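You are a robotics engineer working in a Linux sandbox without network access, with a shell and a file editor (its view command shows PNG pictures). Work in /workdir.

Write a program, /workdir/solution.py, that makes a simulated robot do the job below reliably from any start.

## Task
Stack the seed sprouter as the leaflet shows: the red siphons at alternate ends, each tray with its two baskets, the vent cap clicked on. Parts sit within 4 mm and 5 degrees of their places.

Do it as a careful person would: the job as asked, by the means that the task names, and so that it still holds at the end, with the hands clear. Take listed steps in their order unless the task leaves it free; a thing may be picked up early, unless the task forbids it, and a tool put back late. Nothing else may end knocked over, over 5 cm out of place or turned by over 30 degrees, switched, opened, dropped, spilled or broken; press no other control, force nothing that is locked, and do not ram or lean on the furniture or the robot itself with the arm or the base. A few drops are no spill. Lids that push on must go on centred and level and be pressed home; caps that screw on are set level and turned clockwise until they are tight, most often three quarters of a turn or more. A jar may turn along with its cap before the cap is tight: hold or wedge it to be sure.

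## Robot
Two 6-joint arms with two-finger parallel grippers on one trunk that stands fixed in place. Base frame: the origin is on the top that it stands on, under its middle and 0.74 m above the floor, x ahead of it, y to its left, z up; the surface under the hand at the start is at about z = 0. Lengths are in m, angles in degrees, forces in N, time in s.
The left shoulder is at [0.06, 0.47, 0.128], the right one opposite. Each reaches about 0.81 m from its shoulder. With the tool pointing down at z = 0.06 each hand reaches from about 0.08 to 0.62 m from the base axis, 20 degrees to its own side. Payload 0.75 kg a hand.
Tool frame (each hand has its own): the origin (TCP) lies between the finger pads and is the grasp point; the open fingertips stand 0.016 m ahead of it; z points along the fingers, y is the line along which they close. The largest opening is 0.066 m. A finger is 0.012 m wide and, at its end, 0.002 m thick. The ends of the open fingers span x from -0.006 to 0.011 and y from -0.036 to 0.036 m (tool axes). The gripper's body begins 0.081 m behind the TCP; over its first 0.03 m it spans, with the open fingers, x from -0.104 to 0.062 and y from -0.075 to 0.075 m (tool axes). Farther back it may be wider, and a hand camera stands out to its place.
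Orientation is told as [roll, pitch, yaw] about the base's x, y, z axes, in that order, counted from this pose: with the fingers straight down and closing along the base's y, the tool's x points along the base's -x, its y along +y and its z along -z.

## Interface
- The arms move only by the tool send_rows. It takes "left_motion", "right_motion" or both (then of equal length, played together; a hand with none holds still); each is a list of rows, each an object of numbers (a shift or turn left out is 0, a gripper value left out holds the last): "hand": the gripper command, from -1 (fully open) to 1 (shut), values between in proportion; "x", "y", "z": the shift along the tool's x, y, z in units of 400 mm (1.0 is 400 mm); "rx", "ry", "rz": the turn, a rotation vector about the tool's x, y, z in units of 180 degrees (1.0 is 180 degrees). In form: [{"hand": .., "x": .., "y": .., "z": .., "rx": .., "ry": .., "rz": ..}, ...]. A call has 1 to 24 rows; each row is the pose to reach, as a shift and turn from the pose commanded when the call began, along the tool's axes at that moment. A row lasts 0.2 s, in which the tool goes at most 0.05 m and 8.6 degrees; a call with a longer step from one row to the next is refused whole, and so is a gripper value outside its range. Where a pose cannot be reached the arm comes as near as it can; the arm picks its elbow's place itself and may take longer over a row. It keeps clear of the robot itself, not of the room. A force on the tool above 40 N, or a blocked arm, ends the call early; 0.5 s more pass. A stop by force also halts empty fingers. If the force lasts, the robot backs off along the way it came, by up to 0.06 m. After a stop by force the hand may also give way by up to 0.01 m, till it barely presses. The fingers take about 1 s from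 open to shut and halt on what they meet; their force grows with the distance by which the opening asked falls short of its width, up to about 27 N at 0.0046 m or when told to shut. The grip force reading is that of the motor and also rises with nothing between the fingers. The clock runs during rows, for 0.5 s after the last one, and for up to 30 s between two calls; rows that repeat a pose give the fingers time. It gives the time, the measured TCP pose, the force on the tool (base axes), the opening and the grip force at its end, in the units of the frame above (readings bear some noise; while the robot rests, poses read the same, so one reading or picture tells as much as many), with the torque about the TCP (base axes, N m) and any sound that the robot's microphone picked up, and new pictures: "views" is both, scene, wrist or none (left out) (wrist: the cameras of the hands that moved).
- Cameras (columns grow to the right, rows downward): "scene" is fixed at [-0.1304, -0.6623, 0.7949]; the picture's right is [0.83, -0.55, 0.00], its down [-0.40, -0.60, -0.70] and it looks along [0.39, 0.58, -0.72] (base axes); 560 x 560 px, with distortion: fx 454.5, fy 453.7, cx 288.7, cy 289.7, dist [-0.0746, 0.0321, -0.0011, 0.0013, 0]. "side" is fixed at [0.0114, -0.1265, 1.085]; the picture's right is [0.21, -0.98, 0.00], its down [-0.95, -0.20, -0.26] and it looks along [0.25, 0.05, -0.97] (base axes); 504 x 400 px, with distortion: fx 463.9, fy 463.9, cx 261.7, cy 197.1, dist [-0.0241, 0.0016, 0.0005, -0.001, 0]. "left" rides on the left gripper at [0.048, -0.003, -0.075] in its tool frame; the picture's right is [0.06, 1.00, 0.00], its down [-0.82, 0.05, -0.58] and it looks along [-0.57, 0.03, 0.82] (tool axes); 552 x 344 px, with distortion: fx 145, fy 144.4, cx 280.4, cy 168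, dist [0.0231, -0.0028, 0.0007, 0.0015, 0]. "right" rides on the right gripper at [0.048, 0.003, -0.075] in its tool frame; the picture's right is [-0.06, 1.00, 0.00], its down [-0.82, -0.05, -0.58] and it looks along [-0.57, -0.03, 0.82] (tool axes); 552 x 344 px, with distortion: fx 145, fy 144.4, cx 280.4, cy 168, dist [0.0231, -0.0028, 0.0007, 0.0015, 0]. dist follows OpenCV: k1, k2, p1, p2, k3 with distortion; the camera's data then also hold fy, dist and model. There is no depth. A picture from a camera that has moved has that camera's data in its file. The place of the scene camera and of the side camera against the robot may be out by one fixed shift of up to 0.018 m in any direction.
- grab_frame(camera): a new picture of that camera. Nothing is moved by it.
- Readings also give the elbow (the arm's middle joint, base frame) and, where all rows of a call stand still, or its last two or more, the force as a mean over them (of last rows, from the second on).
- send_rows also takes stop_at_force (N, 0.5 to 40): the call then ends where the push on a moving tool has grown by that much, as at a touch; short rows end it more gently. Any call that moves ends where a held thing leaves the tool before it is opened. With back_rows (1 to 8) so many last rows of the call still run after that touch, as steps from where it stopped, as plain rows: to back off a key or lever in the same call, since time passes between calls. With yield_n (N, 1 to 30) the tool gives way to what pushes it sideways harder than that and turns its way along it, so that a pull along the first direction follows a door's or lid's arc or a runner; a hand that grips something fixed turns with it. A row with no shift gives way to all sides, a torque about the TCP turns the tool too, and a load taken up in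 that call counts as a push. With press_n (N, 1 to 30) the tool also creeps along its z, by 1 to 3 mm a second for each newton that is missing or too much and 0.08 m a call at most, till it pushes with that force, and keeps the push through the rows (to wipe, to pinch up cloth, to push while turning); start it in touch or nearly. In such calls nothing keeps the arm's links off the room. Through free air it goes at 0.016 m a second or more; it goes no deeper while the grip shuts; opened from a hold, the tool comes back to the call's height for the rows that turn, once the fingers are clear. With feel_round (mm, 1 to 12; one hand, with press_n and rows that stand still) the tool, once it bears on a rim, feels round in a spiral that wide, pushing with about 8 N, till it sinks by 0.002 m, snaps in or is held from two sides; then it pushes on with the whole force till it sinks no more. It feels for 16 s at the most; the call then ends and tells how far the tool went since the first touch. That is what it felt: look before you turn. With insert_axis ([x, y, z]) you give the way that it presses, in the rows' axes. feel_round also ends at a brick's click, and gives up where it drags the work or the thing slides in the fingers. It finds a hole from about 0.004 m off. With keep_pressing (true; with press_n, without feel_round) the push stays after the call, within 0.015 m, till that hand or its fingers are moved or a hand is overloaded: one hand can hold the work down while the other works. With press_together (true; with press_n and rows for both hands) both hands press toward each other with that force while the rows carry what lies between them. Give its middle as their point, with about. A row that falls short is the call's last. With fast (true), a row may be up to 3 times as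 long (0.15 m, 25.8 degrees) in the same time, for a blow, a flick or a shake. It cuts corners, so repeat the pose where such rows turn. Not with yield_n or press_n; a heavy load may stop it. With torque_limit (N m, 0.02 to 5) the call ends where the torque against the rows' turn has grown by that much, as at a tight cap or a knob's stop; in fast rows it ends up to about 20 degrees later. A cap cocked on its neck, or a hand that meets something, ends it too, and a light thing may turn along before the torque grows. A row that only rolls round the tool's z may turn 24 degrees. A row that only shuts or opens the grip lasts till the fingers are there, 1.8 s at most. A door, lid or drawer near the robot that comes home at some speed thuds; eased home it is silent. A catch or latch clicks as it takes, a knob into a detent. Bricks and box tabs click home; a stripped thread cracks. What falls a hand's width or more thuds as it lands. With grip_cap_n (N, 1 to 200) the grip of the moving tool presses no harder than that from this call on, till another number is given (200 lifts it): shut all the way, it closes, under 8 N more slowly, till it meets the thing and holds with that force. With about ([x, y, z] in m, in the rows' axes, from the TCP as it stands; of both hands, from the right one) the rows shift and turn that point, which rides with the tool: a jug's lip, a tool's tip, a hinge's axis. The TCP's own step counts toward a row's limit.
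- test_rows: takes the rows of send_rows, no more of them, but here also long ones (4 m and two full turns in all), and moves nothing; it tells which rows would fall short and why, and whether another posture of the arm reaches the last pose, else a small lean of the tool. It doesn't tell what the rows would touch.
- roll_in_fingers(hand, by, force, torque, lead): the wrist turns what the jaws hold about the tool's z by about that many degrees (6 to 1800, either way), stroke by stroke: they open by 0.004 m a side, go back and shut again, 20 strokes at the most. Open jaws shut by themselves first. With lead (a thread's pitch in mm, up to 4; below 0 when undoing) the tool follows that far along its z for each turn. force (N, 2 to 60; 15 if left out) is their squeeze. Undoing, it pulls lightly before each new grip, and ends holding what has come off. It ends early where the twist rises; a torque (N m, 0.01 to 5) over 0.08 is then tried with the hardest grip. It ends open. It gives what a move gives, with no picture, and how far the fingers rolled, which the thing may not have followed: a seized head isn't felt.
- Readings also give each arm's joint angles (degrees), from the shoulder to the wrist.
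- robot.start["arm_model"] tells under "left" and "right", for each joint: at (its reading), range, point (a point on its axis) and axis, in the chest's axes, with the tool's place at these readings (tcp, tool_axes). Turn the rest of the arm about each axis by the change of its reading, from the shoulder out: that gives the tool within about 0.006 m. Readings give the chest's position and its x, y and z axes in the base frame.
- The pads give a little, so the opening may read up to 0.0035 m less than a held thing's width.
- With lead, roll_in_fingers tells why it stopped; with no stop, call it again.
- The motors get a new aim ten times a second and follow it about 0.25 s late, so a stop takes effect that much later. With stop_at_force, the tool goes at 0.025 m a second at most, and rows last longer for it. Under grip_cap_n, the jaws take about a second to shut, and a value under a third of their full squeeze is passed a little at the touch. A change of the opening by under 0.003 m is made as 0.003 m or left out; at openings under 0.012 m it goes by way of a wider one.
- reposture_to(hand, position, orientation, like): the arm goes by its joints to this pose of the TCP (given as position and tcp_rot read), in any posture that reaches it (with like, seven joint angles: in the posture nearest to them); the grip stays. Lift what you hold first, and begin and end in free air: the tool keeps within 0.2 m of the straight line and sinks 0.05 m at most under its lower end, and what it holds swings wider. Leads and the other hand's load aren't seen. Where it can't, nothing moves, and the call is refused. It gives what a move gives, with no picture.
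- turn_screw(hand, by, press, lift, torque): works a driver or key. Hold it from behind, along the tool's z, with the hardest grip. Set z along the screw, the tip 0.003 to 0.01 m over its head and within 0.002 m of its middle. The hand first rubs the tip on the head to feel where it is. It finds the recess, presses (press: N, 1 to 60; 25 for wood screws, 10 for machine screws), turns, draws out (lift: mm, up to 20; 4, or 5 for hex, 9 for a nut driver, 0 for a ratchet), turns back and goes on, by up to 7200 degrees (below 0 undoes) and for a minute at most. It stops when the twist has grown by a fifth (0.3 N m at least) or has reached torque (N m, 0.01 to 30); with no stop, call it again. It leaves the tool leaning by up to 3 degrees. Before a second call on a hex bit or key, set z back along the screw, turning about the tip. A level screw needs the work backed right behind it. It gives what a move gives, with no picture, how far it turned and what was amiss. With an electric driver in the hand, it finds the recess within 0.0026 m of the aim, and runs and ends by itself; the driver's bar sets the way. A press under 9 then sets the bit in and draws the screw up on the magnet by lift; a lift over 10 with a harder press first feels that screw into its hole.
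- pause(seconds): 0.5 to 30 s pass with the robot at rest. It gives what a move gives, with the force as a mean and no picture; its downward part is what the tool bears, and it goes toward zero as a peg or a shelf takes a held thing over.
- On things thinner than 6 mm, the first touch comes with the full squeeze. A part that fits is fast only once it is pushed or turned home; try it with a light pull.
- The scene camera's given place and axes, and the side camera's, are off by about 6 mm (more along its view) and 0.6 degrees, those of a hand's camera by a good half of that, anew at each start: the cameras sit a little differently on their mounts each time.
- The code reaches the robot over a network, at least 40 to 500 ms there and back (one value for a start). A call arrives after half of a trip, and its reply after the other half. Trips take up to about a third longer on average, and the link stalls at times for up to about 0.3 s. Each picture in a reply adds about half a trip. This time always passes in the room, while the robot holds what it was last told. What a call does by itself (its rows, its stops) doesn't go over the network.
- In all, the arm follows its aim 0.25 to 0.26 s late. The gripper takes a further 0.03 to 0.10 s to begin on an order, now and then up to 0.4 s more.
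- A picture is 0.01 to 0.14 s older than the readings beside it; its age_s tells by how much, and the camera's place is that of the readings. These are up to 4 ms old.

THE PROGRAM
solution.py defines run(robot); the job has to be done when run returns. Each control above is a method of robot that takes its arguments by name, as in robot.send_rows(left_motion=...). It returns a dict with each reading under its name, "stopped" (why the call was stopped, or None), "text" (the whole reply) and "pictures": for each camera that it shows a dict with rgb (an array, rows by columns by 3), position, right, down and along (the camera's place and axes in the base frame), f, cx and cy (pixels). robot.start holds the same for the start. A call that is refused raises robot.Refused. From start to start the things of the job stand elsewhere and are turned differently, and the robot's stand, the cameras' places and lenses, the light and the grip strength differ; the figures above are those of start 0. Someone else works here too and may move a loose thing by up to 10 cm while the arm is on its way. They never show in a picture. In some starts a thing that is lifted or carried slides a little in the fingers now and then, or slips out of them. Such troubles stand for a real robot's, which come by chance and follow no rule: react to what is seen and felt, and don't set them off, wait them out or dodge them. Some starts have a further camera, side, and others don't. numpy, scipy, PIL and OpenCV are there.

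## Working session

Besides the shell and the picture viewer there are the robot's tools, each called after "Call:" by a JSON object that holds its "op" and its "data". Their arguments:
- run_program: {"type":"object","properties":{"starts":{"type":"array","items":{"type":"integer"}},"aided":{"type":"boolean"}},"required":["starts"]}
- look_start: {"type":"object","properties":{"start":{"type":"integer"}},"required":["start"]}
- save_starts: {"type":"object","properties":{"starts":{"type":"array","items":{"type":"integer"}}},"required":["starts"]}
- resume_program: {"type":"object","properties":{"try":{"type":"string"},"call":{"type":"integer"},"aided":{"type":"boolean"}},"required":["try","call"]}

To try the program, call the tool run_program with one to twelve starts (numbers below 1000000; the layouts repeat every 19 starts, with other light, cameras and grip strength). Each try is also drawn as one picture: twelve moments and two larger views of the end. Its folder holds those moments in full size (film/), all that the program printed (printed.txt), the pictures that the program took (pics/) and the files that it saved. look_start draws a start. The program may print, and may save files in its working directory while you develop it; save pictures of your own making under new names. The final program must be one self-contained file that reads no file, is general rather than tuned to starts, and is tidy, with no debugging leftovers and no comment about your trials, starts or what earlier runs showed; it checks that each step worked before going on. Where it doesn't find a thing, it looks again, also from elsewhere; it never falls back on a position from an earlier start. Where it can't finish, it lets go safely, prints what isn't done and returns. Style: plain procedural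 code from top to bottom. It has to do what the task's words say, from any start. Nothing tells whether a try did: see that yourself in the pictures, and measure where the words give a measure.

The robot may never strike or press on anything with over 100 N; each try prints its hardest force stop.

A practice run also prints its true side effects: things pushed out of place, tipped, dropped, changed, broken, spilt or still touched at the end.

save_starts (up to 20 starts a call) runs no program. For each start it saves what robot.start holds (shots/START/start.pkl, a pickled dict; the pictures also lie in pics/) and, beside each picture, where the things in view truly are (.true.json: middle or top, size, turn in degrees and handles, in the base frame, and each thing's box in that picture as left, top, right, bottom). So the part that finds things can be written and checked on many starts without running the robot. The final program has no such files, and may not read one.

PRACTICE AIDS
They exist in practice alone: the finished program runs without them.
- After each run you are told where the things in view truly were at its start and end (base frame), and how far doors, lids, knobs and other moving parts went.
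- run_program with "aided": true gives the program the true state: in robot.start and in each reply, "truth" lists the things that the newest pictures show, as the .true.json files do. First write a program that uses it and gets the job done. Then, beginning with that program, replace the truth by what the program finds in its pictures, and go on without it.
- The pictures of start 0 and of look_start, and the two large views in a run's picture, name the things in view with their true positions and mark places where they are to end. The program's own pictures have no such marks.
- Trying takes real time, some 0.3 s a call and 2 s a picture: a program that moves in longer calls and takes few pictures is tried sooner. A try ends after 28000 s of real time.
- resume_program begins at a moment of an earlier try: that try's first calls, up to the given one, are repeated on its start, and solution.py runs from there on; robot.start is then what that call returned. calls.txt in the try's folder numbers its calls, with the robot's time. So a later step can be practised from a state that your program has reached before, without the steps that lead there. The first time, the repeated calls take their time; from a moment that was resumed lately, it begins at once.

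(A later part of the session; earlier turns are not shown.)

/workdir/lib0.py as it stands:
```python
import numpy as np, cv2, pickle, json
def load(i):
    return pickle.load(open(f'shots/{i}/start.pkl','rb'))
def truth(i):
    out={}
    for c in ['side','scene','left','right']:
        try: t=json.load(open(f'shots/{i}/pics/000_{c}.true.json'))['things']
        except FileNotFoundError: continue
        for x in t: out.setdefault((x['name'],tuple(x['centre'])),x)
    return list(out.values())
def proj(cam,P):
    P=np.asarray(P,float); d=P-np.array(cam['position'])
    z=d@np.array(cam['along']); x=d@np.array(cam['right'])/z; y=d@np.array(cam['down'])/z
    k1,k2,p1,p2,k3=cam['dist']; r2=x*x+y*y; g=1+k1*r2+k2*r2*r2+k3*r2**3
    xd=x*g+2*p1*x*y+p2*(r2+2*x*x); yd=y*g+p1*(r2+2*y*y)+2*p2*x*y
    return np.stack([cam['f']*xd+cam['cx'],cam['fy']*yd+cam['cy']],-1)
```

```bash
cd /workdir && cat src/p6*.py src/p7*.py src/p8*.py
```

```text
# ---------------------------------------------------------------- choosing a grip

# The leaflet's steps: each sort of part, and its seat on the uppermost tier of the stack.
STEPS = [step for level, colour in enumerate(("green", "orange", "purple")) for step in (
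    ("tray", upright(0, 0, 41 * MM, np.pi) if level else upright(0, 0, 47 * MM)),
    (colour + " basket", upright(-56.5 * MM, 0, 9 * MM)),
    (colour + " basket", upright(7 * MM, 0, 9 * MM)),
    ("siphon", upright(65 * MM, 0, 9 * MM)))]
STEPS += [("lid", upright(0, 0, 41 * MM)), ("vent cap", upright(0, 0, 10 * MM))]
TIERS = ("dish", "tray", "lid")
TABLE = dict(kind="table", T=np.eye(4))

# For each kind: the point that the pads take (the divider of a tray, the tab of a basket, the
# knob of the lid) in mm, the turns that leave the thing the same in degrees, and its grips.
# A grip is the hand's turn on the thing, the thickness held, the opening to come with, a cost.
GRIPS = {
    "tray": ((-25, 0, 23), (0,), [(90, 5.5, 28, 0), (-90, 5.5, 28, 0)]),
    "basket": ((0, 0, 23), (0, 180), [(90, 7, 26, 0), (0, 21, 38, 4)]),
    "siphon": ((0, 0, 18), range(0, 360, 15), [(0, 19, 34, 0)]),
    "lid": ((0, 0, 19), (0, 180), [(turn, 22, 44, 0) for turn in range(0, 180, 30)]),
    "cap": ((0, 0, 13), range(0, 360, 15), [(0, 32, 50, 0)]),
}
PAD = pose(np.array([3, 0, 8]) * MM)
HOVER = 60 * MM


def stacked():
    return [thing for thing in THINGS if thing["placed"]]


def tiers():
    return sorted((thing for thing in stacked() if thing["kind"] in TIERS), key=lambda thing: thing["T"][2, 3])


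def loose(sort):
    return [thing for thing in of_sort(sort) if not thing["placed"]]


def hover(arm, T):
    return within_reach(arm, raised(T, HOVER))


def is_inside(thing, base):
    return base["kind"] == "tray" and thing["kind"] not in TIERS


def depth_of(thing, base):
    """How far the fingers have to go straight down to a thing that is on base."""
    return 45 * MM if is_inside(thing, base) else 22 * MM


def stance_cost(arm, T, points, near, depth):
    """What speaks against the tool going straight down by depth to T; inf if it cannot."""
    cost = 0
    for tool in (raised(T, depth), T, hover(arm, T)):
        q = joints_for(arm, tool, 1)
        if q is None or room_in_joints(q) < 5 * DEG:
            return np.inf
        gap = clearance(arm, q, points, near)
        if gap < 5 * MM:
            return np.inf
        cost = max(cost, (max(25 * MM - gap, 0) / (10 * MM)) ** 2
                   + (max(25 * DEG - room_in_joints(q), 0) / (15 * DEG)) ** 2)
    return cost


def best_turn(arm, thing, T, base, grip, opening):
    """The cost and the turn of the best way to stand at a thing that is at T, on base."""
    near = [thing] if base is TABLE else [base, thing] + stacked()
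    fingers, depth = finger_points(opening), depth_of(thing, base)
    best = (np.inf, 0)
    for turn in GRIPS[thing["kind"]][1]:
        if best[0] > 0:
            tool = T @ upright(0, 0, 0, turn * DEG) @ grip
            best = min(best, (stance_cost(arm, tool, fingers, near, depth), turn * DEG))
    return best


def best_plan(thing, start, base, seat, limit=np.inf):
    """The best way to take a thing from start to its seat on base, if one costs less than limit."""
    point, _, grips = GRIPS[thing["kind"]]
    origin = thing["base"] if start is thing["T"] else TABLE
    plan = None
    for pitch in np.array([0, 8, -8, 16, -16, 24, -24, 32, -32, 40, -40, 48, -48]) * DEG:
        for spin, thickness, opening, cost in grips:
            cost += (pitch / (16 * DEG)) ** 2
            grip = hand_at(*np.array(point) * MM, spin * DEG, pitch) @ inv(PAD)
            for arm in ARMS.values():
                if cost >= limit:
                    continue
                pick_cost, a = best_turn(arm, thing, start, origin, grip, opening * MM)
                if cost + pick_cost >= limit:
                    continue
                place_cost, b = best_turn(arm, thing, base["T"] @ seat, base, grip, opening * MM)
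                if cost + pick_cost + place_cost < limit:
                    limit = cost + pick_cost + place_cost
                    plan = dict(arm=arm, thing=thing, grip=upright(0, 0, 0, a) @ grip, base=base,
                                seat=seat @ upright(0, 0, 0, b - a), thickness=thickness * MM,
                                opening=opening * MM, cost=limit, nudge=np.zeros(3),
                                note=(spin, round(pitch / DEG), round(pick_cost, 1), round(place_cost, 1)))
    return plan


def free_spots(thing):
    """Upright poses on the mat with room around them, the handiest first."""
    here = world_pose(thing)
    points = load_points(thing, np.eye(4))
    grid = np.mgrid[0.1:0.47:0.03, -0.42:0.43:0.03].reshape(2, -1).T
    way = norm(grid - here[:2, 3], axis=1) + 2 * np.maximum(0.25 - norm(grid - tiers()[0]["T"][:2, 3], axis=1), 0)
    for x, y in grid[np.argsort(way)]:
        for turn in (0,) if thing["kind"] in ROUND else (0, 45, -45, 90):
            spot = upright(x, y, 0, yaw_of(here) + turn * DEG)
            if all(distance(other["body"], apply(inv(other["T"]) @ spot, points)).min() > 18 * MM
                   for other in THINGS if other is not thing and other["hand"] is None):
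                yield spot


def grown_stack(step):
    """The tiers that will have been added to the stack when this step's turn comes."""
    tower = tiers()
    for sort, seat in [(sort, seat) for sort, seat in STEPS[:step] if sort in TIERS][len(tower) - 1:]:
        tower.append(dict(new_thing(sort, tower[-1]["T"] @ seat), placed=True))
    return tower[len(tiers()):]


def plan_step(thing, start, step, limit=np.inf):
    """The best way from start to the seat of a step, with the stack as high as it will be by then."""
    added = grown_stack(step)
    THINGS.extend(added)
    plan = best_plan(thing, start, tiers()[-1], STEPS[step][1], limit)
    for tier in added:
        forget(tier)
    return plan


def plan_relay(thing, step, limit):
    """The best way to a free spot from which a thing can be stacked, if both cost less than limit."""
    least = 0
    if thing["base"] is TABLE:
        least = cost_of(best_plan(thing, thing["T"], TABLE, thing["T"], limit)) / 2
    best = None
    for count, spot in enumerate(free_spots(thing)):
        if limit < least + 2 + count / 8:
            break
        onward = plan_step(thing, spot, step, limit - least)
        plan = onward and best_plan(thing, thing["T"], TABLE, spot, limit - onward["cost"])
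        if plan:
            best, limit = plan, plan["cost"] + onward["cost"]
    return best


def cost_of(plan):
    return plan["cost"] if plan else 35


def choose(thing, step):
    """The plan for a thing: straight to its seat, or to a handier spot if that is much easier."""
    plan = plan_step(thing, thing["T"], step)
    if cost_of(plan) > 10:
        plan = plan_relay(thing, step, cost_of(plan) - 4) or plan
    return plan


def assign(sort, first):
    """Pairs the steps from first on that need a sort of part with the parts that suit them best."""
    steps = [step for step in range(first, len(STEPS)) if STEPS[step][0] == sort][:len(loose(sort))]
    if len(loose(sort)) < 2:
        return list(zip(steps, loose(sort)))
    costs = [[cost_of(plan_step(thing, thing["T"], step)) for thing in loose(sort)] for step in steps]
    return [(steps[i], loose(sort)[j]) for i, j in zip(*linear_sum_assignment(costs))]


# ---------------------------------------------------------------- looking around

# Places of the left hand from which the table is surveyed: x, y, z, yaw and pitch.
SURVEY = [(0.33, 0.30, 0.21, 0, 25), (0.33, 0.10, 0.21, 15, 25), (0.34, 0.10, 0.20, 0, -5),
          (0.30, 0.12, 0.17, -40, 5), (0.27, 0.16, 0.17, -90, 5), (0.14, 0.17, 0.21, -130, 0),
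          (0.17, 0.20, 0.23, -60, -10), (0.15, 0.20, 0.23, 0, 0), (0.26, 0.20, 0.19, 70, 0)]
LAST_SEEN = {}


def take_view(robot, arm):
    return make_view(arm, robot.grab_frame(camera=arm["name"])["pictures"][arm["name"]])


def survey(robot):
    """Maps the table from both hands, which also calibrates the arms."""
    views = []
    for arm in ARMS.values():
        reposture(robot, arm, rest_joints(arm))
    for arm in ARMS.values():
        for x, y, z, yaw, pitch in SURVEY:
            T = hand_at(x, arm["side"] * y, z, arm["side"] * yaw * DEG, pitch * DEG)
            follow(robot, arm, [reach(arm, T)])
            views.append(take_view(robot, arm))
        follow(robot, arm, [rest_joints(arm)])
        arm["resting"] = True
    study(views, [sort for sort in SORTS if SORTS[sort][2] != "pale"])
    find_leaflet(views)
    FILTER["cov"] *= 2
    study(views, list(SORTS))
    THINGS.extend([new_thing("foot", np.eye(4)), new_thing("pole", np.eye(4))])
    THINGS.extend(new_thing("turret", upright(*arm["shoulder"][:2])) for arm in ARMS.values())


def look(robot, arm):
    view = take_view(robot, arm)
    if arm["held"]:
        allow_for_slide(view, arm["held"])
    track(view)
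    return view


def allow_for_slide(view, held):
    """Lets the filter move the held thing between the pads if the picture shows that it has slid."""
    loosen_node(held, spread(0.1, 0.1, 0.1, 0.1))
    steady = FILTER["cov"].copy()
    at_pads = adjoint(inv(in_hand(view["arm"])) @ PAD)
    slide = np.diag([3 * MM, 0.3 * MM, 3 * MM, 0.7 * DEG, 5 * DEG, 0.7 * DEG]) ** 2
    loosen_node(held, at_pads @ slide @ at_pads.T)
    for fit in fit_outlines(view, [held])[0]:
        moved = (fit["motion"][:, :6] @ fit["shift"][:6])[fit["clear"]]
        if fit["support"] > SEEN and np.sqrt(np.mean(moved ** 2)) > 1:
            return
    FILTER["cov"] = steady


def in_sight(thing):
    return bool(thing["fit"]) and thing["fit"]["support"] > SEEN


def is_gone(thing):
    return bool(thing["fit"]) and thing["fit"]["support"] < 0.4


def lose(thing):
    LAST_SEEN[thing["sort"]] = world_pose(thing)[:3, 3] * (1, 1, 0)
    forget(thing)


def loosen_stack(across, yaw):
    """The stack may have slid on the mat as a whole."""
    motion = np.zeros((len(FILTER["cov"]), 6))
    for thing in stacked():
        motion[thing["at"]] = adjoint(inv(thing["T"]) @ tiers()[0]["T"])
    FILTER["cov"] += motion @ spread(across, 0, 0, yaw) @ motion.T


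def lookouts(place):
    """Arms and joints from which a place on the table can be seen."""
    for turn in (0, 60, -60):
        for arm in sorted(ARMS.values(), key=lambda arm: norm(place - arm["shoulder"])):
            bearing = np.arctan2(*(place - arm["shoulder"])[1::-1]) + turn * DEG
            for height in (0.12, 0.18, 0.24):
                T = within_reach(arm, upright(*place, bearing) @ hand_at(-0.08, 0, height, 0, 12 * DEG))
                q = joints_for(arm, T)
                if (q is not None and norm(T[:2, 3] - place[:2]) < 0.25
                        and clearance(arm, q, carried_points(arm)) > 25 * MM):
                    yield arm, q
                    break


def search(robot, sort, count):
    """Looks from more places until so many loose parts of a sort are known."""
    known = [thing["T"][:3, 3] for thing in loose(sort)] + [0.3 * X]
    near = LAST_SEEN.get(sort, known[0])
    places = np.mgrid[0.1:0.62:0.17, -0.4:0.41:0.2, 0:1].reshape(3, -1).T
    for k, place in enumerate([near] + sorted(places, key=lambda place: norm(place - near))):
        for _, (arm, q) in zip(range(1 if k else 4), lookouts(place)):
            if len(loose(sort)) >= count:
                return
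            if way_to(arm, q):
                travel(robot, arm, q)
                view = look(robot, arm)
                if discover(view, sort):
                    track(view)


# ---------------------------------------------------------------- taking and setting down

# How far a thing is over its seat when it first meets the part that takes it.
MOUTH = {"tray": 6 * MM, "lid": 6 * MM, "basket": 37 * MM, "siphon": 15 * MM, "cap": 19 * MM}


def confirm(robot, arm, thing):
    """Looks whether a thing is still where it is thought to be."""
    before = thing["T"]
    loosen_node(thing, spread(1.5, 0, 0, 1.5))
    view = look(robot, arm)
    if is_gone(thing):
        lose(thing)
        if discover(view, thing["sort"]):
            track(view)
        raise Trouble(f"the {thing['sort']} is not where it was")
    if before[:3, 0] @ thing["T"][:3, 0] < 0:
        raise Trouble(f"the {thing['sort']} lies the other way round")


def is_holding(arm):
    return -4 * MM < arm["width"] - arm["plan"]["thickness"] < 2 * MM


def rise(robot, arm):
    glide(robot, arm, raised(tool_pose(arm), HOVER), 15 * MM)


def pick(robot, plan):
    arm, thing, grip = plan["arm"], plan["thing"], plan["grip"]
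    depth = depth_of(thing, thing["base"])
    arm["plan"] = plan
    set_grip(robot, arm, plan["opening"])
    travel(robot, arm, reach(arm, hover(arm, thing["T"] @ grip)))
    confirm(robot, arm, thing)
    glide(robot, arm, raised(thing["T"] @ grip, depth))
    confirm(robot, arm, thing)
    settle(robot, arm, raised(thing["T"] @ grip, depth), 2.5)
    glide(robot, arm, thing["T"] @ grip)
    settle(robot, arm, thing["T"] @ grip, 1.5)
    set_grip(robot, arm, 0)
    if not is_holding(arm):
        raise Trouble(f"the fingers did not close on the {thing['sort']}")
    in_tool = inv(tool_pose(arm)) @ thing["T"]
    in_tool = pose(-Y * (in_tool @ grip)[1, 3]) @ in_tool
    reset_node(thing, inv(arm["mount"] @ arm["errors"][7]["T"]) @ in_tool, spread(1, 0.7, 0.6, 1.2))
    thing["hand"], arm["held"] = arm, thing
    look(robot, arm)
    rise(robot, arm)
    thing.update(base=TABLE, inside=None)
    loosen_node(thing, spread(0.3, 0.3, 0.5, 0.3))
    look(robot, arm)
    if not is_holding(arm):
        raise Trouble(f"the {thing['sort']} has slipped")


def target(plan, lift):
    """The tool pose at which the held thing is by lift over its seat."""
    seat = plan["base"]["T"] @ plan["seat"] @ pose(plan["nudge"])
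    return raised(seat @ inv(in_hand(plan["arm"])), lift)


def misfit(plan):
    """The pose of a thing in the frame of its seat."""
    return inv(plan["base"]["T"] @ plan["seat"]) @ world_pose(plan["thing"])


def is_seated(plan):
    T, kind = misfit(plan), plan["thing"]["kind"]
    corners = plan["thing"]["body"]["corners"] * (1, 1, 0)
    high = apply(T, corners)[:, 2].max()
    return high < (3.5 if kind in TIERS else 5.5) * MM and norm(T[:2, 3]) < 4 * MM


def lower(robot, plan, mouth):
    """Brings the held thing to the mouth of its seat and down, unless it is caught there."""
    arm = plan["arm"]
    glide(robot, arm, target(plan, mouth + 5 * MM))
    look(robot, arm)
    settle(robot, arm, swung(arm, target(plan, mouth - 2 * MM), 7 * MM))
    dip(robot, arm, target(plan, max(mouth - 10 * MM, -4 * MM)))
    if mouth > 10 * MM and misfit(plan)[2, 3] < mouth - 6 * MM:
        if plan["thing"]["kind"] == "cap":
            glide(robot, arm, swung(arm, target(plan, 0), 4 * MM), 5 * MM)
            dip(robot, arm, target(plan, -3 * MM))
            press_home(robot, arm)
        else:
            glide(robot, arm, target(plan, -4 * MM), 5 * MM, learn=False)
    look(robot, arm)


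def place(robot, plan):
    arm, thing, base = plan["arm"], plan["thing"], plan["base"]
    aside = pose(-X * 30 * MM * (thing["kind"] in TIERS and base is not TABLE))
    travel(robot, arm, reach(arm, hover(arm, target(plan, 0) @ aside)))
    if base is TABLE:
        look(robot, arm)
        lower(robot, plan, 0)
    else:
        loosen_stack(0.7, 0.4)
        look(robot, arm)
        if is_gone(base):
            raise Trouble("the stack is not where it was")
        for attempt in range(5):
            arm["snapped"] = False
            lower(robot, plan, MOUTH[thing["kind"]])
            if arm["snapped"] if thing["kind"] == "cap" else is_seated(plan):
                break
            lean = misfit(plan)[:3, 2] * (1, 1, 0)
            if thing["kind"] in ROUND or norm(lean) < 1 * DEG:
                plan["nudge"] = upright(0, 0, 0, 2.4 * attempt)[:3, 0] * 1.5 * MM
            else:
                plan["nudge"] += lean / norm(lean) * 1.2 * MM
            glide(robot, arm, raised(tool_pose(arm), MOUTH[thing["kind"]] + 8 * MM - misfit(plan)[2, 3]))
            loosen_stack(1, 0.6)
            look(robot, arm)
        else:
            raise Trouble(f"the {thing['sort']} does not go home")
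    let_go(robot, plan)
    rise(robot, arm)
    arm["plan"] = None
    if base is not TABLE:
        thing["placed"] = True
        loosen_stack(1, 0.6)
        look(robot, arm)
        thing["placed"] = thing["kind"] == "cap" or is_seated(plan)


def let_go(robot, plan):
    arm, thing, base = plan["arm"], plan["thing"], plan["base"]
    T = world_pose(thing)
    if base is TABLE:
        reset_node(thing, upright(*T[:2, 3], 0, yaw_of(T)), spread(2, 0.05, 0.02, 2))
    else:
        reset_node(thing, T, spread(1.2, 1.5, 1.2, 1.2))
    thing.update(hand=None, base=base, inside=base if is_inside(thing, base) else None)
    arm["held"] = None
    set_grip(robot, arm, plan["thickness"] + 12 * MM)


def park(robot, plan):
    """Sets the held thing down on a free spot."""
    arm, thing = plan["arm"], plan["thing"]
    for spot in free_spots(thing):
        cost, turn = best_turn(arm, thing, spot, TABLE, plan["grip"], plan["opening"])
        if cost < 3:
            place(robot, dict(plan, base=TABLE, seat=spot @ upright(0, 0, 0, turn), nudge=np.zeros(3)))
            return
    raise Trouble(f"there is no room for the {thing['sort']}")


def recover(robot):
    """After a trouble: lifts the hand clear, and sets down what it still holds."""
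    for arm in ARMS.values():
        plan = arm["plan"]
        if plan is None:
            continue
        take_readings(arm, robot.pause(seconds=1))
        if arm["held"] and not is_holding(arm):
            lose(arm["held"])
            arm["held"] = None
        if not arm["held"]:
            set_grip(robot, arm, plan["opening"])
        if clearance(arm, arm["q"], carried_points(arm)) < 15 * MM:
            rise(robot, arm)
        if arm["held"]:
            park(robot, plan)
        arm["plan"] = None


# ---------------------------------------------------------------- the job

def find_dish(robot):
    search(robot, "dish", 1)
    if not of_sort("dish"):
        raise Trouble("the dish is not to be seen")
    dish = of_sort("dish")[0]
    dish["placed"] = True
    if dish["T"][1, 0] > 0:
        turn_about(dish)


def clear_the_way(robot):
    """Moves those parts aside that would be hard to get at once the stack has grown."""
    for sort in SORTS:
        for step, thing in assign(sort, 0):
            plan = choose(thing, step)
            if plan and plan["base"] is TABLE:
                try:
                    recover(robot)
                    pick(robot, plan)
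                    place(robot, plan)
                except (Trouble, robot.Refused) as trouble:
                    print(f"{trouble}; going on")


def do_step(robot, step):
    sort = STEPS[step][0]
    recover(robot)
    search(robot, sort, 1)
    if not loose(sort):
        raise Trouble(f"no {sort} is to be seen")
    astray = [thing for thing in loose(sort) if thing["base"] is not TABLE]
    thing = astray[0] if astray else assign(sort, step)[0][1]
    plan = choose(thing, step)
    if plan is None:
        lose(thing)
        raise Trouble(f"there is no way to the {sort}")
    pick(robot, plan)
    place(robot, plan)
    if thing["placed"] and sort in TIERS:
        for covered in [other for other in THINGS if other.get("inside") is plan["base"]]:
            forget(covered)
    return thing["placed"]


def stack_up(robot):
    """Gives the steps that are not done."""
    for step in range(len(STEPS)):
        for _ in range(8):
            try:
                if do_step(robot, step):
                    break
            except (Trouble, robot.Refused) as trouble:
                print(f"{trouble}; trying again")
        else:
            return STEPS[step:]
    return []


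def run(robot):
    for name in ("left", "right"):
        ARMS[name] = make_arm(robot.start, name)
    left_over = STEPS
    try:
        survey(robot)
        find_dish(robot)
        for sort in SORTS:
            search(robot, sort, SORTS[sort][1] - (sort == "dish"))
        clear_the_way(robot)
        left_over = stack_up(robot)
    except (Trouble, robot.Refused) as trouble:
        print(trouble)
    for _ in range(3):
        try:
            recover(robot)
            for arm in ARMS.values():
                rest(robot, arm)
            break
        except (Trouble, robot.Refused) as trouble:
            print(trouble)
    print("Not stacked: " + ", ".join(sort for sort, _ in left_over) if left_over else "The sprouter is stacked.")
```

```bash
cd /workdir && cat devlib.py dev1.py devq.py z1.py; ls runs
```

```text
# ======== development only ========
import builtins, pickle, time
LOG = []
def dprint(*a):
    with open('dbg.txt', 'a') as f: builtins.print(*a, file=f)
np.set_printoptions(precision=2, suppress=True, linewidth=220)
class Rec:
    def __init__(s, robot):
        s._r = robot; s.start = robot.start; s.Refused = robot.Refused; s.n = 0; s.t = 0; s.truth = {}; s.last = robot.start
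        LOG.append(('start', {}, robot.start))
    def __getattr__(s, name):
        def call(**kw):
            r = getattr(s._r, name)(**kw); s.n += 1; s.t = r.get('t', s.t); s.last = r
            LOG.append((name, kw, r))
            if r.get('stopped') or r.get('heard') or 'out of reach' in r['text']: dprint('   !! call', s.n, name, [l for l in r['text'].split('\n') if not l.startswith(('left_','right_','chest','t:','left j','right j'))])
            return r
        return call
def save_log():
    pickle.dump(LOG, open('log.pkl', 'wb'))

import traceback
ROB=[None]
NAMES={'sprouter dish':'dish','sprouter tray':'tray','sprouter lid':'lid','green seed basket':'green basket','orange seed basket':'orange basket','purple seed basket':'purple basket','siphon cap':'siphon','vent cap':'vent cap','sprouter leaflet':'leaflet'}
def f6(t): return '[%5.1f %5.1f %5.1f |%5.1f %5.1f %5.1f]'%tuple(np.r_[t[:3]*1e3,t[3:]/DEG])
def wrapf(name,after=None,before=None):
    f=globals()[name]
    def w(*a,**k):
        if before: before(*a,**k)
        r=f(*a,**k)
        if after: after(r,*a,**k)
        return r
    globals()[name]=w
def print(*a):
    dprint('PRINT',ROB[0].n,*a); builtins.print(*a)
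CUR={}; REC=[]
def rel():
    return 'rel'+f6(twist(misfit(CUR['place']))) if 'place' in CUR else ''
def sup(t): return '-' if not t or not t.get('fit') else '%.2f/%.2f'%(t['fit']['support'],t['fit']['share'])
def trt(th):
    T=world_pose(th); c=[t for t in ROB[0].last.get('truth',[]) if NAMES.get(t['name'])==th['sort']]
    return min(c,key=lambda t:norm(np.array(t['centre'])-apply(T,th['body']['middle']))) if c else None
def tr(th):
    t=trt(th)
    return 'TRUE %s yaw %s tilt %s z %s'%(t['centre'][:2],t['yaw'],t['tilt'],t['foot_top_z']) if t else ''
def overlay(view,sc=2):
    im=cv2.resize(view['lens']['rgb'][...,::-1],None,fx=sc,fy=sc,interpolation=cv2.INTER_CUBIC)
    for t in THINGS:
        if not t['shape'] or t['hand'] not in (None,view['arm']): continue
        T=predict(view,t)[0]
        if T[2,3]<0.02 or norm(T[:3,3])>0.45: continue
        uv=visible_outline(view,t,T,neighbours(view,t))[0]
        for u in uv:
            x,y=np.round((u+0.5)*sc-0.5).astype(int); im[y,x]=(255,0,0) if t['hand'] else (0,255,255) if t['channel']!='pale' else (0,0,255)
        if len(uv) and t.get('fit'): cv2.putText(im,'%.2f'%t['fit']['support'],tuple((uv.mean(0)*sc).astype(int).tolist()),0,0.4,(255,0,255))
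    cv2.putText(im,str(ROB[0].n),(5,15),0,0.5,(0,255,0))
    return im[:280*sc]
def b_look(robot,arm): CUR['held0']=arm['held']['T'].copy() if arm['held'] else None; CUR['slid']=False
def a_look(r,robot,arm):
    cv2.imwrite('ov_%03d.jpg'%robot.n,overlay(r),[cv2.IMWRITE_JPEG_QUALITY,92])
    th=CUR.get('thing')
    if th is None: dprint('   look',robot.n); return
    base=CUR['place']['base'] if 'place' in CUR else None
    dprint('   look',robot.n,'thing',sup(th),'base',sup(base),rel(),('SLID' if CUR['slid'] else 'd')+f6(twist(inv(CUR['held0'])@arm['held']['T'])) if arm['held'] else '',tr(th))
    REC.append(dict(n=robot.n,sort=th['sort'],held=bool(arm['held']),sup=th['fit'] and th['fit']['support'],bsup=base and base.get('fit') and base['fit']['support'],rel=twist(misfit(CUR['place'])) if base else None,true=trt(th),btrue=trt(base) if base and base is not TABLE else None,slid=CUR['slid'],T=world_pose(th),B=base and base['T'],seat=base and CUR['place']['seat']))
wrapf('look',a_look,b_look)
def a_slide(r,view,held): CUR['slid']=np.trace(FILTER['cov'][held['at'],held['at']][3:,3:])>(4.5*DEG)**2 and held['kind'] not in ROUND or np.trace(FILTER['cov'][held['at'],held['at']][:3,:3])>(4*MM)**2
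wrapf('allow_for_slide',a_slide)
def b_pick(robot,plan):
    CUR.clear(); CUR.update(thing=plan['thing'],plan=plan); dprint('PICK',plan['thing']['sort'],plan['thing']['T'][:3,3].round(3).tolist(),plan['arm']['name'],str(plan['note']).replace('np.float64',''),'call',robot.n,'t',robot.t)
wrapf('pick',None,b_pick)
def b_place(robot,plan): CUR['place']=plan; dprint('  PLACE on',plan['base']['kind'],'call',robot.n)
wrapf('place',lambda r,robot,plan:dprint('  DONE',plan['thing']['sort'],plan['thing']['placed']),b_place)
wrapf('lower',None,lambda robot,plan,m:dprint('  LOWER nudge',plan['nudge']*1e3))
def b_settle(robot,arm,T,*a): CUR['n']=robot.n; CUR['m']=miss(arm,arm['q'],T)
wrapf('settle',lambda r,robot,arm,T,*a:robot.n>CUR['n'] and dprint('   settle',robot.n-CUR['n'],f6(CUR['m']),'->',f6(miss(arm,arm['q'],T))),b_settle)
wrapf('dip',lambda r,robot,arm,T,*a,**k:dprint('   dip',robot.n,rel(),'F',robot.last.get(arm['name']+'_force')))
wrapf('press_home',lambda r,robot,arm:dprint('   pressed',robot.n,arm['snapped'],rel(),[(x[2].get(arm['name']+'_force'),x[2].get('heard')) for x in LOG[CUR['n']:]]),lambda robot,arm:CUR.update(n=robot.n))
wrapf('set_grip',lambda r,robot,arm,w:w==0 and dprint('   grip %.1f'%(arm['width']*1e3)))
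wrapf('survey',lambda r,robot:dprint('SURVEY',[(t['sort'] or t['kind'],t['seen'],t['missed']) for t in THINGS]))
wrapf('discover',lambda r,view,sort,*a:r and ROB[0].n>42 and dprint('   FOUND',sort,[t['T'][:3,3].round(3).tolist() for t in r]))
wrapf('detour',lambda r,*a:dprint('   detour',r and len(r)))
_run=run
def run(robot):
    robot=ROB[0]=Rec(robot)
    try: _run(robot)
    except Exception: dprint('CRASH',traceback.format_exc())
    dprint('END t',robot.t,'calls',robot.n,'cpu',time.process_time())
    save_log(); pickle.dump(REC,open('rec.pkl','wb'))
import pickle, cv2, numpy as np, importlib, sys
def load_src(*extra):
    import glob
    src=''.join(open(f).read() for f in sorted(glob.glob('/workdir/src/p*.py')))
    g={}; exec(compile(src,'/workdir/tmp/all.py','exec'),g); open('/workdir/tmp/all.py','w').write(src); return g
def tile(ims,cols,out='tmp/a.png'):
    H=max(i.shape[0] for i in ims);W=max(i.shape[1] for i in ims)
    ims=[cv2.copyMakeBorder(i,0,H-i.shape[0],0,W-i.shape[1],0) for i in ims]
    while len(ims)%cols: ims.append(ims[0]*0)
    cv2.imwrite(out,np.vstack([np.hstack(ims[i:i+cols]) for i in range(0,len(ims),cols)]))
np.set_printoptions(precision=2,suppress=True,linewidth=220)
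import lib0
NAMES={'sprouter dish':'dish','sprouter tray':'tray','sprouter lid':'lid','green seed basket':'green basket','orange seed basket':'orange basket','purple seed basket':'purple basket','siphon cap':'siphon','vent cap':'vent cap','sprouter leaflet':'leaflet'}
def truth_of(s):
    out={}
    for k in (s%19,s%19+19):
        for t in lib0.truth(k):
            if not any(o['name']==t['name'] and np.hypot(*np.subtract(o['centre'],t['centre'])[:2])<0.01 for o in out.values()): out[(t['name'],tuple(t['centre']))]=t
    return [(NAMES[t['name']],t['centre'][0],t['centre'][1],np.radians(t['yaw'])) for t in out.values()]
def overlay(g,view,things=None,sc=2,crop=(0,0,552,260),labels=None):
    im=cv2.resize(view['lens']['rgb'][...,::-1],None,fx=sc,fy=sc,interpolation=cv2.INTER_CUBIC)
    cs,_=cv2.findContours((view['free']>0.5).astype(np.uint8),cv2.RETR_LIST,cv2.CHAIN_APPROX_NONE)
    cv2.drawContours(im,[c*sc for c in cs],-1,(255,120,0),1)
    for i,t in enumerate(things if things is not None else g['THINGS']):
        T=g['predict'](view,t)[0]
        uv=g['visible_outline'](view,t,T,g['neighbours'](view,t))[0] if T[2,3]>0.02 else []
        for u in uv:
            x,y=np.round((u+0.5)*sc-0.5).astype(int); im[y,x]=(0,255,255) if t['channel']!='pale' else (0,0,255)
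        if labels and len(uv) and labels.get(id(t)): cv2.putText(im,labels[id(t)],tuple((uv.mean(0)*sc).astype(int).tolist()),0,0.4,(255,0,255))
    return im[crop[1]*sc:crop[3]*sc,crop[0]*sc:crop[2]*sc]
from devq import *
def pic(run,n):
    L=pickle.load(open(f'runs/{run}/log.pkl','rb'))
    return [list(L[k][2]['pictures'].values())[0]['rgb'][...,::-1] for k in n]
if __name__=='__main__':
    run=sys.argv[1]; ns=list(map(int,sys.argv[2].split(','))); x0,y0,x1,y1,sc,cols=map(int,sys.argv[3].split(','))
    ims=[]
    for n,im in zip(ns,pic(run,ns)):
        c=cv2.resize(im[y0:y1,x0:x1],None,fx=sc,fy=sc,interpolation=cv2.INTER_CUBIC)
        c=(255*(c/255.)**0.7).astype(np.uint8); cv2.putText(c,str(n),(4,14),0,0.5,(0,255,0)); ims.append(c)
    tile(ims,cols)
002_start9
004_start0
005_start0
005_start1
006_start0
007_start0
007_start10
008_start8
009_start0
009_start1
009_start10
009_start11
009_start2
009_start3
009_start4
009_start5
009_start6
009_start7
009_start8
009_start9
010_start17
010_start2
011_start10
011_start17
011_start2
012_start17
012_start2
013_start17
013_start2
014_start0
014_start17
014_start5
```

```bash
cd /workdir && ls runs/014_start0 | head -20; cut -c1-260 runs/014_start0/dbg.txt | sed -n 1,140p
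```

```text
calls.txt
dbg.txt
film
film.png
log.pkl
ov_043.jpg
ov_045.jpg
ov_053.jpg
ov_055.jpg
ov_057.jpg
ov_059.jpg
ov_064.jpg
ov_067.jpg
ov_071.jpg
ov_076.jpg
ov_081.jpg
ov_086.jpg
ov_090.jpg
ov_095.jpg
ov_099.jpg
SURVEY [('orange basket', 18, 0), ('green basket', 5, 0), ('green basket', 13, 0), ('orange basket', 14, 0), ('siphon', 9, 0), ('siphon', 11, 0), ('siphon', 11, 0), ('lid', 9, 0), ('purple basket', 9, 0), ('purple basket', 7, 0), ('leaflet', 0, 0), ('tray', 12
PICK tray [0.302, 0.247, 0.0] left (90, 0, (0.0), 0) call 40 t 61.4
   look 43 thing 1.00/0.69 base -   TRUE [0.293, 0.247] yaw -90.0 tilt 0 z [0.0, 0.046]
   look 45 thing 0.95/0.65 base -   TRUE [0.293, 0.247] yaw -90.0 tilt 0 z [0.0, 0.046]
   settle 5 [ -0.9   0.6   0.6 |  0.2   0.0  -0.1] -> [  0.2  -0.0   0.2 | -0.2  -0.0   0.4]
   grip 5.1
   look 53 thing 0.95/0.53 base -  SLID[ -0.4   0.4   0.2 |  1.4   0.2  -0.2] TRUE [0.293, 0.247] yaw -90.0 tilt 0 z [0.0, 0.046]
   look 55 thing 0.91/0.44 base -  d[  0.2  -0.2   0.0 | -0.1   0.1  -0.2] TRUE [0.292, 0.248] yaw -91.0 tilt 0 z [0.059, 0.106]
  PLACE on dish call 55
   look 57 thing 0.93/0.27 base 0.92/0.48 rel[  2.4  29.8  58.2 | -0.4   0.6  -0.1] d[  0.1   0.0   0.1 |  0.0   0.2  -0.1] TRUE [0.262, -0.021] yaw -90.0 tilt 2 z [0.104, 0.153]
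  LOWER nudge [0. 0. 0.]
   look 59 thing 0.92/0.28 base 0.90/0.36 rel[ -1.5   0.8   8.7 |  0.3   0.1  -0.2] d[ -0.4   0.1  -0.2 |  0.1  -0.2  -0.0] TRUE [0.232, -0.018] yaw -91.0 tilt 1 z [0.056, 0.104]
   settle 3 [ -0.6  -2.4   2.3 | -0.9  -0.0   0.2] -> [  0.8  -1.6   1.6 | -0.1  -0.0   0.2]
   dip 63 rel[ -0.1  -1.1   0.3 | -0.1   0.1   0.0] F [-1.9, 4.5, 1.8]
   look 64 thing 0.93/0.25 base 0.91/0.34 rel[ -0.1  -0.9   0.3 | -0.1   0.1   0.0] d[ -0.1   0.0  -0.0 |  0.1   0.1   0.0] TRUE [0.23, -0.019] yaw -90.0 tilt 1 z [0.047, 0.095]
   look 67 thing 0.96/0.27 base 1.00/0.36 rel[ -0.3  -0.5  -0.6 |  1.1   0.5  -0.1]  TRUE [0.23, -0.019] yaw -90.0 tilt 0 z [0.047, 0.093]
  DONE tray True
PICK green basket [0.456, 0.254, 0.0] left (90, 0, 0, (3.3)) call 67 t 128.8
   look 71 thing 0.00/0.77 base -   TRUE [0.446, 0.252] yaw 113.0 tilt 0 z [0.0, 0.03]
PRINT 71 the green basket is not where it was; trying again
PICK green basket [0.45, 0.113, -0.0] left (90, 0, 0, (3.2)) call 73 t 144.6
   look 76 thing 0.00/0.76 base -   TRUE [0.44, 0.113] yaw -90.0 tilt 0 z [0.0, 0.03]
   FOUND green basket [[0.452, 0.255, 0.0]]
PRINT 76 the green basket is not where it was; trying again
PICK green basket [0.454, 0.253, 0.0] left (90, 0, 0, (3.2)) call 78 t 151.5
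   look 81 thing 0.00/0.76 base -   TRUE [0.446, 0.252] yaw 113.0 tilt 0 z [0.0, 0.03]
PRINT 81 the green basket is not where it was; trying again
   look 86 thing 0.00/0.76 base -   TRUE [0.446, 0.252] yaw 113.0 tilt 0 z [0.0, 0.03]
   FOUND green basket [[0.454, 0.249, 0.0]]
PICK green basket [0.454, 0.252, 0.0] left (90, 0, 0, (3.2)) call 86 t 166.0
   look 90 thing 0.00/0.79 base -   TRUE [0.446, 0.252] yaw 113.0 tilt 0 z [0.0, 0.03]
PRINT 90 the green basket is not where it was; trying again
   look 95 thing 0.00/0.79 base -   TRUE [0.446, 0.252] yaw 113.0 tilt 0 z [0.0, 0.03]
   FOUND green basket [[0.453, 0.254, 0.0]]
PICK green basket [0.454, 0.252, 0.0] left (90, 0, 0, (3.2)) call 95 t 185.8
   look 99 thing 0.00/0.79 base -   TRUE [0.446, 0.252] yaw 113.0 tilt 0 z [0.0, 0.03]
PRINT 99 the green basket is not where it was; trying again
   look 104 thing 0.00/0.79 base -   TRUE [0.446, 0.252] yaw 113.0 tilt 0 z [0.0, 0.03]
   FOUND green basket [[0.454, 0.248, 0.0]]
PICK green basket [0.454, 0.252, 0.0] left (90, 0, 0, (3.2)) call 104 t 205.7
   look 108 thing 0.00/0.79 base -   TRUE [0.446, 0.252] yaw 113.0 tilt 0 z [0.0, 0.03]
PRINT 108 the green basket is not where it was; trying again
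   look 113 thing 0.00/0.79 base -   TRUE [0.446, 0.252] yaw 113.0 tilt 0 z [0.0, 0.03]
   look 117 thing 0.00/0.79 base -   TRUE [0.446, 0.252] yaw 113.0 tilt 0 z [0.0, 0.03]
   FOUND green basket [[0.455, 0.251, 0.0], [0.45, 0.111, 0.0]]
PICK green basket [0.457, 0.253, 0.0] left (90, 0, 0, (3.2)) call 117 t 237.1
   look 123 thing 0.00/0.76 base -   TRUE [0.446, 0.252] yaw 113.0 tilt 0 z [0.0, 0.03]
   FOUND green basket [[0.461, 0.24, 0.0]]
PRINT 123 the green basket is not where it was; trying again
PICK green basket [0.451, 0.113, 0.0] left (90, 0, 0, (3.2)) call 125 t 259.5
   look 128 thing 0.76/0.74 base -   TRUE [0.44, 0.113] yaw -90.0 tilt 0 z [0.0, 0.03]
   look 130 thing 0.84/0.69 base -   TRUE [0.44, 0.113] yaw -90.0 tilt 0 z [0.0, 0.03]
   grip 6.9
   look 133 thing 0.84/0.57 base -  d[  0.5  -0.6   1.3 | -0.7   0.1  -0.4] TRUE [0.44, 0.112] yaw -90.0 tilt 0 z [0.0, 0.03]
   look 135 thing 1.00/0.56 base -  SLID[ -0.2  -1.6   1.0 |  0.8   0.2   0.4] TRUE [0.442, 0.111] yaw -90.0 tilt 0 z [0.06, 0.09]
  PLACE on tray call 135
   look 138 thing 0.98/0.56 base 0.92/0.19 rel[  0.1   1.3  59.6 | -2.9   0.4  -0.0] SLID[ -0.2   0.4  -1.8 | -2.4   0.2  -0.2] TRUE [0.231, 0.038] yaw 90.0 tilt 1 z [0.115, 0.147]
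  LOWER nudge [0. 0. 0.]
   look 140 thing 0.98/0.56 base 1.00/0.14 rel[  0.9   0.3  43.1 | -0.3  -0.5  -0.1] d[  0.0   0.0  -0.0 |  0.0  -0.2  -0.0] TRUE [0.23, 0.037] yaw 89.0 tilt 2 z [0.098, 0.131]
   settle 2 [  0.6   0.2  -1.0 | -0.3  -0.7   0.1] -> [  0.3  -0.1  -0.3 | -0.2  -0.2   0.2]
   dip 143 rel[ -0.4   0.5  27.1 | -0.4   1.0  -0.2] F [-0.6, 3.3, 0.9]
   look 145 thing - base 0.95/0.22 rel[  0.6   1.1  -0.9 |  0.1  -0.4   0.2] d[ -0.0   0.0   0.0 |  0.0   0.0   0.0] TRUE [0.23, 0.037] yaw 90.0 tilt 0 z [0.056, 0.086]
   look 148 thing 1.00/0.78 base 1.00/0.25 rel[  0.8   0.3  -2.2 | -2.5  -0.2  -0.0]  TRUE [0.23, 0.036] yaw 90.0 tilt 0 z [0.056, 0.086]
  DONE green basket True
PICK green basket [0.455, 0.253, 0.0] left (90, 0, 0, 0) call 148 t 296.9
   look 152 thing 1.00/0.74 base -   TRUE [0.446, 0.252] yaw 113.0 tilt 0 z [0.0, 0.03]
   look 154 thing 1.00/0.67 base -   TRUE [0.446, 0.252] yaw 113.0 tilt 0 z [0.0, 0.03]
   settle 1 [ -0.7  -1.1   0.4 | -0.0  -0.1  -0.3] -> [  0.3  -0.7   0.4 |  0.1  -0.3  -0.4]
   settle 1 [  0.3   0.4  -0.2 | -0.1   0.0   0.4] -> [  0.3   0.4  -0.1 | -0.2   0.1   0.0]
   grip 6.9
   look 159 thing 1.00/0.56 base -  SLID[  0.3  -1.1   2.0 | -1.0   0.0  -0.0] TRUE [0.447, 0.25] yaw 113.0 tilt 0 z [0.0, 0.03]
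   look 161 thing 1.00/0.56 base -  d[ -0.0   0.0  -0.4 | -0.1   0.1  -0.1] TRUE [0.447, 0.25] yaw 113.0 tilt 0 z [0.059, 0.089]
  PLACE on tray call 161
   look 163 thing 0.83/0.38 base 0.94/0.43 rel[  1.2   1.1  59.4 |  0.1  -1.4   0.2] SLID[  0.6   1.1   0.7 |  0.3  -1.2   0.0] TRUE [0.228, -0.026] yaw 90.0 tilt 0 z [0.113, 0.144]
  LOWER nudge [0. 0. 0.]
   look 165 thing 0.89/0.38 base 0.95/0.39 rel[  0.1  -1.2  42.7 | -0.6  -0.6   0.2] d[  0.3  -0.2   0.4 | -0.5  -0.4   0.1] TRUE [0.231, -0.028] yaw 90.0 tilt 1 z [0.097, 0.128]
   settle 3 [ -0.4  -0.6  -0.7 | -1.3   0.3  -0.2] -> [ -0.2   0.2   0.4 |  0.0   0.1  -0.1]
   dip 169 rel[ -0.0  -0.9  24.2 |  0.2  -0.9   0.2] F [-2.9, 10.2, -2.1]
   look 171 thing - base 0.73/0.30 rel[ -0.8  -0.0   1.7 | -0.2   0.2  -0.0] d[  0.0   0.0   0.0 |  0.0  -0.0  -0.0] TRUE [0.23, -0.028] yaw 90.0 tilt 0 z [0.056, 0.086]
   look 174 thing 0.91/0.71 base 1.00/0.41 rel[ -2.0   0.2   0.4 | -1.1   0.3  -0.4]  TRUE [0.23, -0.028] yaw 90.0 tilt 0 z [0.056, 0.086]
  DONE green basket True
PICK siphon [0.136, 0.027, 0.0] left (0, 8, (0.9), (1.8)) call 174 t 339.1
   look 179 thing 0.81/1.00 base -   TRUE [0.126, 0.028] yaw 156.0 tilt 0 z [0.0, 0.029]
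   look 181 thing 0.97/1.00 base -   TRUE [0.126, 0.028] yaw 156.0 tilt 0 z [0.0, 0.029]
   settle 1 [ -0.7  -0.1   0.7 | -0.0   0.1  -1.7] -> [ -0.5   0.0   1.1 | -0.1  -0.0   0.1]
   grip 17.9
   look 185 thing 0.93/0.41 base -  d[  0.4  -0.4  -0.4 | -0.4  -0.8  -0.2] TRUE [0.125, 0.028] yaw 156.0 tilt 0 z [0.0, 0.029]
   look 187 thing 1.00/0.43 base -  d[  0.3  -0.2  -0.2 | -0.6  -0.8  -0.1] TRUE [0.126, 0.029] yaw 156.0 tilt 0 z [0.062, 0.091]
  PLACE on tray call 187
   look 190 thing 0.93/0.43 base 1.00/0.34 rel[ -2.6  -2.1  60.6 |  0.3  -0.1   0.1] d[  0.1   0.4  -0.1 |  0.5  -0.2  -0.1] TRUE [0.23, -0.082] yaw 23.0 tilt 1 z [0.115, 0.145]
  LOWER nudge [0. 0. 0.]
   look 192 thing 1.00/0.20 base 1.00/0.23 rel[  0.2  -0.0  19.0 | -0.2  -0.4   0.0] d[  0.0   0.0  -0.2 |  0.2  -0.2   0.0] TRUE [0.23, -0.086] yaw 23.0 tilt 1 z [0.074, 0.104]
   settle 4 [  0.5  -0.5   1.0 | -0.5  -0.6  -0.0] -> [ -0.4  -0.3   1.0 | -0.2  -0.0   0.3]
   dip 197 rel[  0.7   2.4  18.3 |  0.6  -0.4  -0.3] F [-4.3, 14.4, 6.7]
   look 198 thing 1.00/0.20 base 1.00/0.23 rel[  0.9   2.4  18.2 |  0.6  -0.2  -0.2] d[  0.1  -0.1  -0.1 |  0.1   0.1   0.1] TRUE [0.231, -0.088] yaw 22.0 tilt 5 z [0.073, 0.104]
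   look 200 thing 0.88/0.20 base 1.00/0.25 rel[  0.5   1.9  24.2 |  0.4   0.2  -0.1] d[  0.1   0.1  -0.1 | -0.2   0.2   0.1] TRUE [0.231, -0.087] yaw 22.0 tilt 5 z [0.079, 0.11]
  LOWER nudge [1.5 0.  0. ]
   look 202 thing 1.00/0.22 base 1.00/0.23 rel[  0.5  -0.3  19.2 | -0.3   0.2   0.0] d[  0.0  -0.0  -0.1 |  0.0   0.1   0.1] TRUE [0.23, -0.085] yaw 22.0 tilt 5 z [0.074, 0.105]
   settle 2 [ -0.1  -1.6   0.8 | -1.0  -0.3  -0.0] -> [ -0.2   0.8   0.8 |  0.1  -0.2  -0.1]
   dip 205 rel[  2.2   2.1  17.5 |  0.6  -0.4   0.1] F [-0.9, -0.4, 10.1]
   look 206 thing 1.00/0.22 base 1.00/0.23 rel[  2.3   2.0  17.6 |  0.7  -0.4  -0.0] d[ -0.0  -0.1   0.0 |  0.1   0.0  -0.1] TRUE [0.23, -0.088] yaw 22.0 tilt 6 z [0.072, 0.104]
   look 208 thing 1.00/0.22 base 1.00/0.23 rel[  1.5   0.6  19.4 |  0.3  -0.1  -0.1] d[  0.0  -0.0  -0.0 | -0.0   0.1  -0.0] TRUE [0.23, -0.086] yaw 22.0 tilt 7 z [0.074, 0.106]
  LOWER nudge [-1.11  1.01  0.  ]
   look 210 thing 1.00/0.22 base 1.00/0.23 rel[ -3.0   1.8  20.8 |  0.1  -0.0  -0.2] d[ -0.0  -0.0   0.0 |  0.0   0.0  -0.0] TRUE [0.234, -0.084] yaw 22.0 tilt 7 z [0.075, 0.107]
   settle 2 [ -1.5  -1.5  -0.8 | -0.6  -0.1   0.2] -> [  0.1   0.1  -0.6 |  0.2  -0.2   0.1]
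   dip 213 rel[ -0.7   2.4  17.9 |  0.6  -0.5  -0.1] F [-4.3, 14.9, 7.2]
   look 214 thing 1.00/0.20 base 1.00/0.23 rel[ -0.6   2.5  17.9 |  0.5  -0.4  -0.2] d[  0.0   0.0   0.0 | -0.0   0.1  -0.1] TRUE [0.233, -0.086] yaw 22.0 tilt 6 z [0.073, 0.104]
   look 216 thing 1.00/0.22 base 1.00/0.24 rel[ -0.1   2.9  22.1 |  0.5  -0.3  -0.3] d[  0.1   0.1  -0.0 | -0.1   0.1   0.0] TRUE [0.233, -0.086] yaw 22.0 tilt 6 z [0.077, 0.109]
  LOWER nudge [ 0.13 -1.49  0.  ]
   look 218 thing 1.00/0.22 base 1.00/0.23 rel[  0.4  -2.2  17.4 | -0.1   0.1  -0.4] d[ -0.1  -0.1   0.0 |  0.0   0.0  -0.0] TRUE [0.229, -0.084] yaw 22.0 tilt 7 z [0.072, 0.104]
   settle 3 [  1.0  -0.9   2.7 | -0.8  -0.2   0.4] -> [ -0.2   0.9  -1.8 |  0.1   0.3  -0.0]
   dip 222 rel[ -0.2  -1.1   5.4 | -0.6   0.7   0.1] F [-2.0, 11.8, 0.5]
   look 224 thing - base 1.00/0.17 rel[  0.2  -0.7   2.9 |  0.5   0.1   0.0] d[ -0.0  -0.0   0.0 | -0.0   0.0   0.0] TRUE [0.23, -0.085] yaw 22.0 tilt 7 z [0.057, 0.089]
   look 227 thing 1.00/1.00 base 1.00/0.39 rel[ -1.7  -1.1   1.3 |  0.2  -0.4   0.1]  TRUE [0.23, -0.083] yaw 20.0 tilt 0 z [0.056, 0.085]
  DONE siphon True
PICK tray [0.08, -0.303, -0.0] right (-90, 0, (0.5), 0) call 227 t 435.4
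   look 232 thing 0.95/0.70 base -   TRUE [0.07, -0.303] yaw 175.0 tilt 0 z [0.0, 0.046]
   look 234 thing 0.90/0.63 base -   TRUE [0.07, -0.303] yaw 175.0 tilt 0 z [0.0, 0.046]
   grip 5.1
   look 237 thing 0.81/0.44 base -  SLID[  1.1   1.8  -1.2 |  0.1   0.4   0.0] TRUE [0.069, -0.303] yaw 175.0 tilt 0 z [0.0, 0.046]
   look 239 thing 0.81/0.44 base -  d[  0.6   0.0  -0.1 |  0.1   0.2  -0.0] TRUE [0.071, -0.303] yaw 175.0 tilt 0 z [0.06, 0.106]
  PLACE on tray call 239
   look 241 thing 0.96/0.28 base 1.00/0.19 rel[ -1.5 -30.1  57.7 | -0.0   0.4  -0.1] d[ -0.3  -0.1   0.1 | -0.1  -0.0   0.0] TRUE [0.261, -0.022] yaw 90.0 tilt 0 z [0.146, 0.193]
  LOWER nudge [0. 0. 0.]
   look 243 thing 0.94/0.46 base - rel[  0.3  -0.5   9.5 |  0.2   0.2  -0.3] d[ -0.1  -0.0   0.0 | -0.0  -0.0   0.0] TRUE [0.231, -0.021] yaw 90.0 tilt 0 z [0.098, 0.144]
   settle 2 [ -0.2   0.1   1.4 |  1.0  -0.6   0.3] -> [ -0.3   0.2   1.5 |  0.0  -0.0   0.2]
   dip 246 rel[  0.2  -0.6  -0.3 |  0.2   0.2  -0.2] F [-3.5, -9.2, 6.5]
   look 247 thing 0.97/0.46 base - rel[  0.1  -0.6  -0.3 |  0.2   0.1  -0.1] d[ -0.1  -0.0   0.0 | -0.0  -0.1   0.1] TRUE [0.231, -0.021] yaw 90.0 tilt 0 z [0.088, 0.134]
   look 250 thing 0.99/0.40 base - rel[ -1.0  -1.2  -0.2 |  0.1   0.3  -0.0]  TRUE [0.231, -0.021] yaw 90.0 tilt 0 z [0.088, 0.134]
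  DONE tray True
PICK orange basket [0.402, -0.087, -0.0] right (90, 0, 0, (2.9)) call 250 t 476.3
   look 253 thing 0.92/0.78 base -   TRUE [0.393, -0.085] yaw -122.0 tilt 0 z [0.0, 0.03]
   look 255 thing 0.89/0.67 base -   TRUE [0.393, -0.085] yaw -122.0 tilt 0 z [0.0, 0.03]
   settle 1 [  0.8   0.7  -0.3 |  0.2   0.1   0.0] -> [  0.2   0.1   0.0 | -0.0   0.2   0.0]
   grip 6.9
   look 259 thing 0.83/0.55 base -  SLID[  0.0  -1.9   0.7 | -1.2   0.1  -0.0] TRUE [0.394, -0.085] yaw -122.0 tilt 0 z [0.0, 0.03]
   look 261 thing 0.86/0.55 base -  SLID[  0.0  -0.7  -1.0 |  0.0   0.3   0.2] TRUE [0.395, -0.084] yaw -122.0 tilt 0 z [0.062, 0.093]
  PLACE on tray call 261
   look 263 thing 0.98/0.55 base 0.76/0.42 rel[ -0.4  -1.5  62.7 |  2.8   0.1  -0.2] SLID[  0.7   0.5   1.2 |  2.9  -0.0  -0.0] TRUE [0.232, -0.076] yaw -90.0 tilt 0 z [0.159, 0.19]
  LOWER nudge [0. 0. 0.]
```

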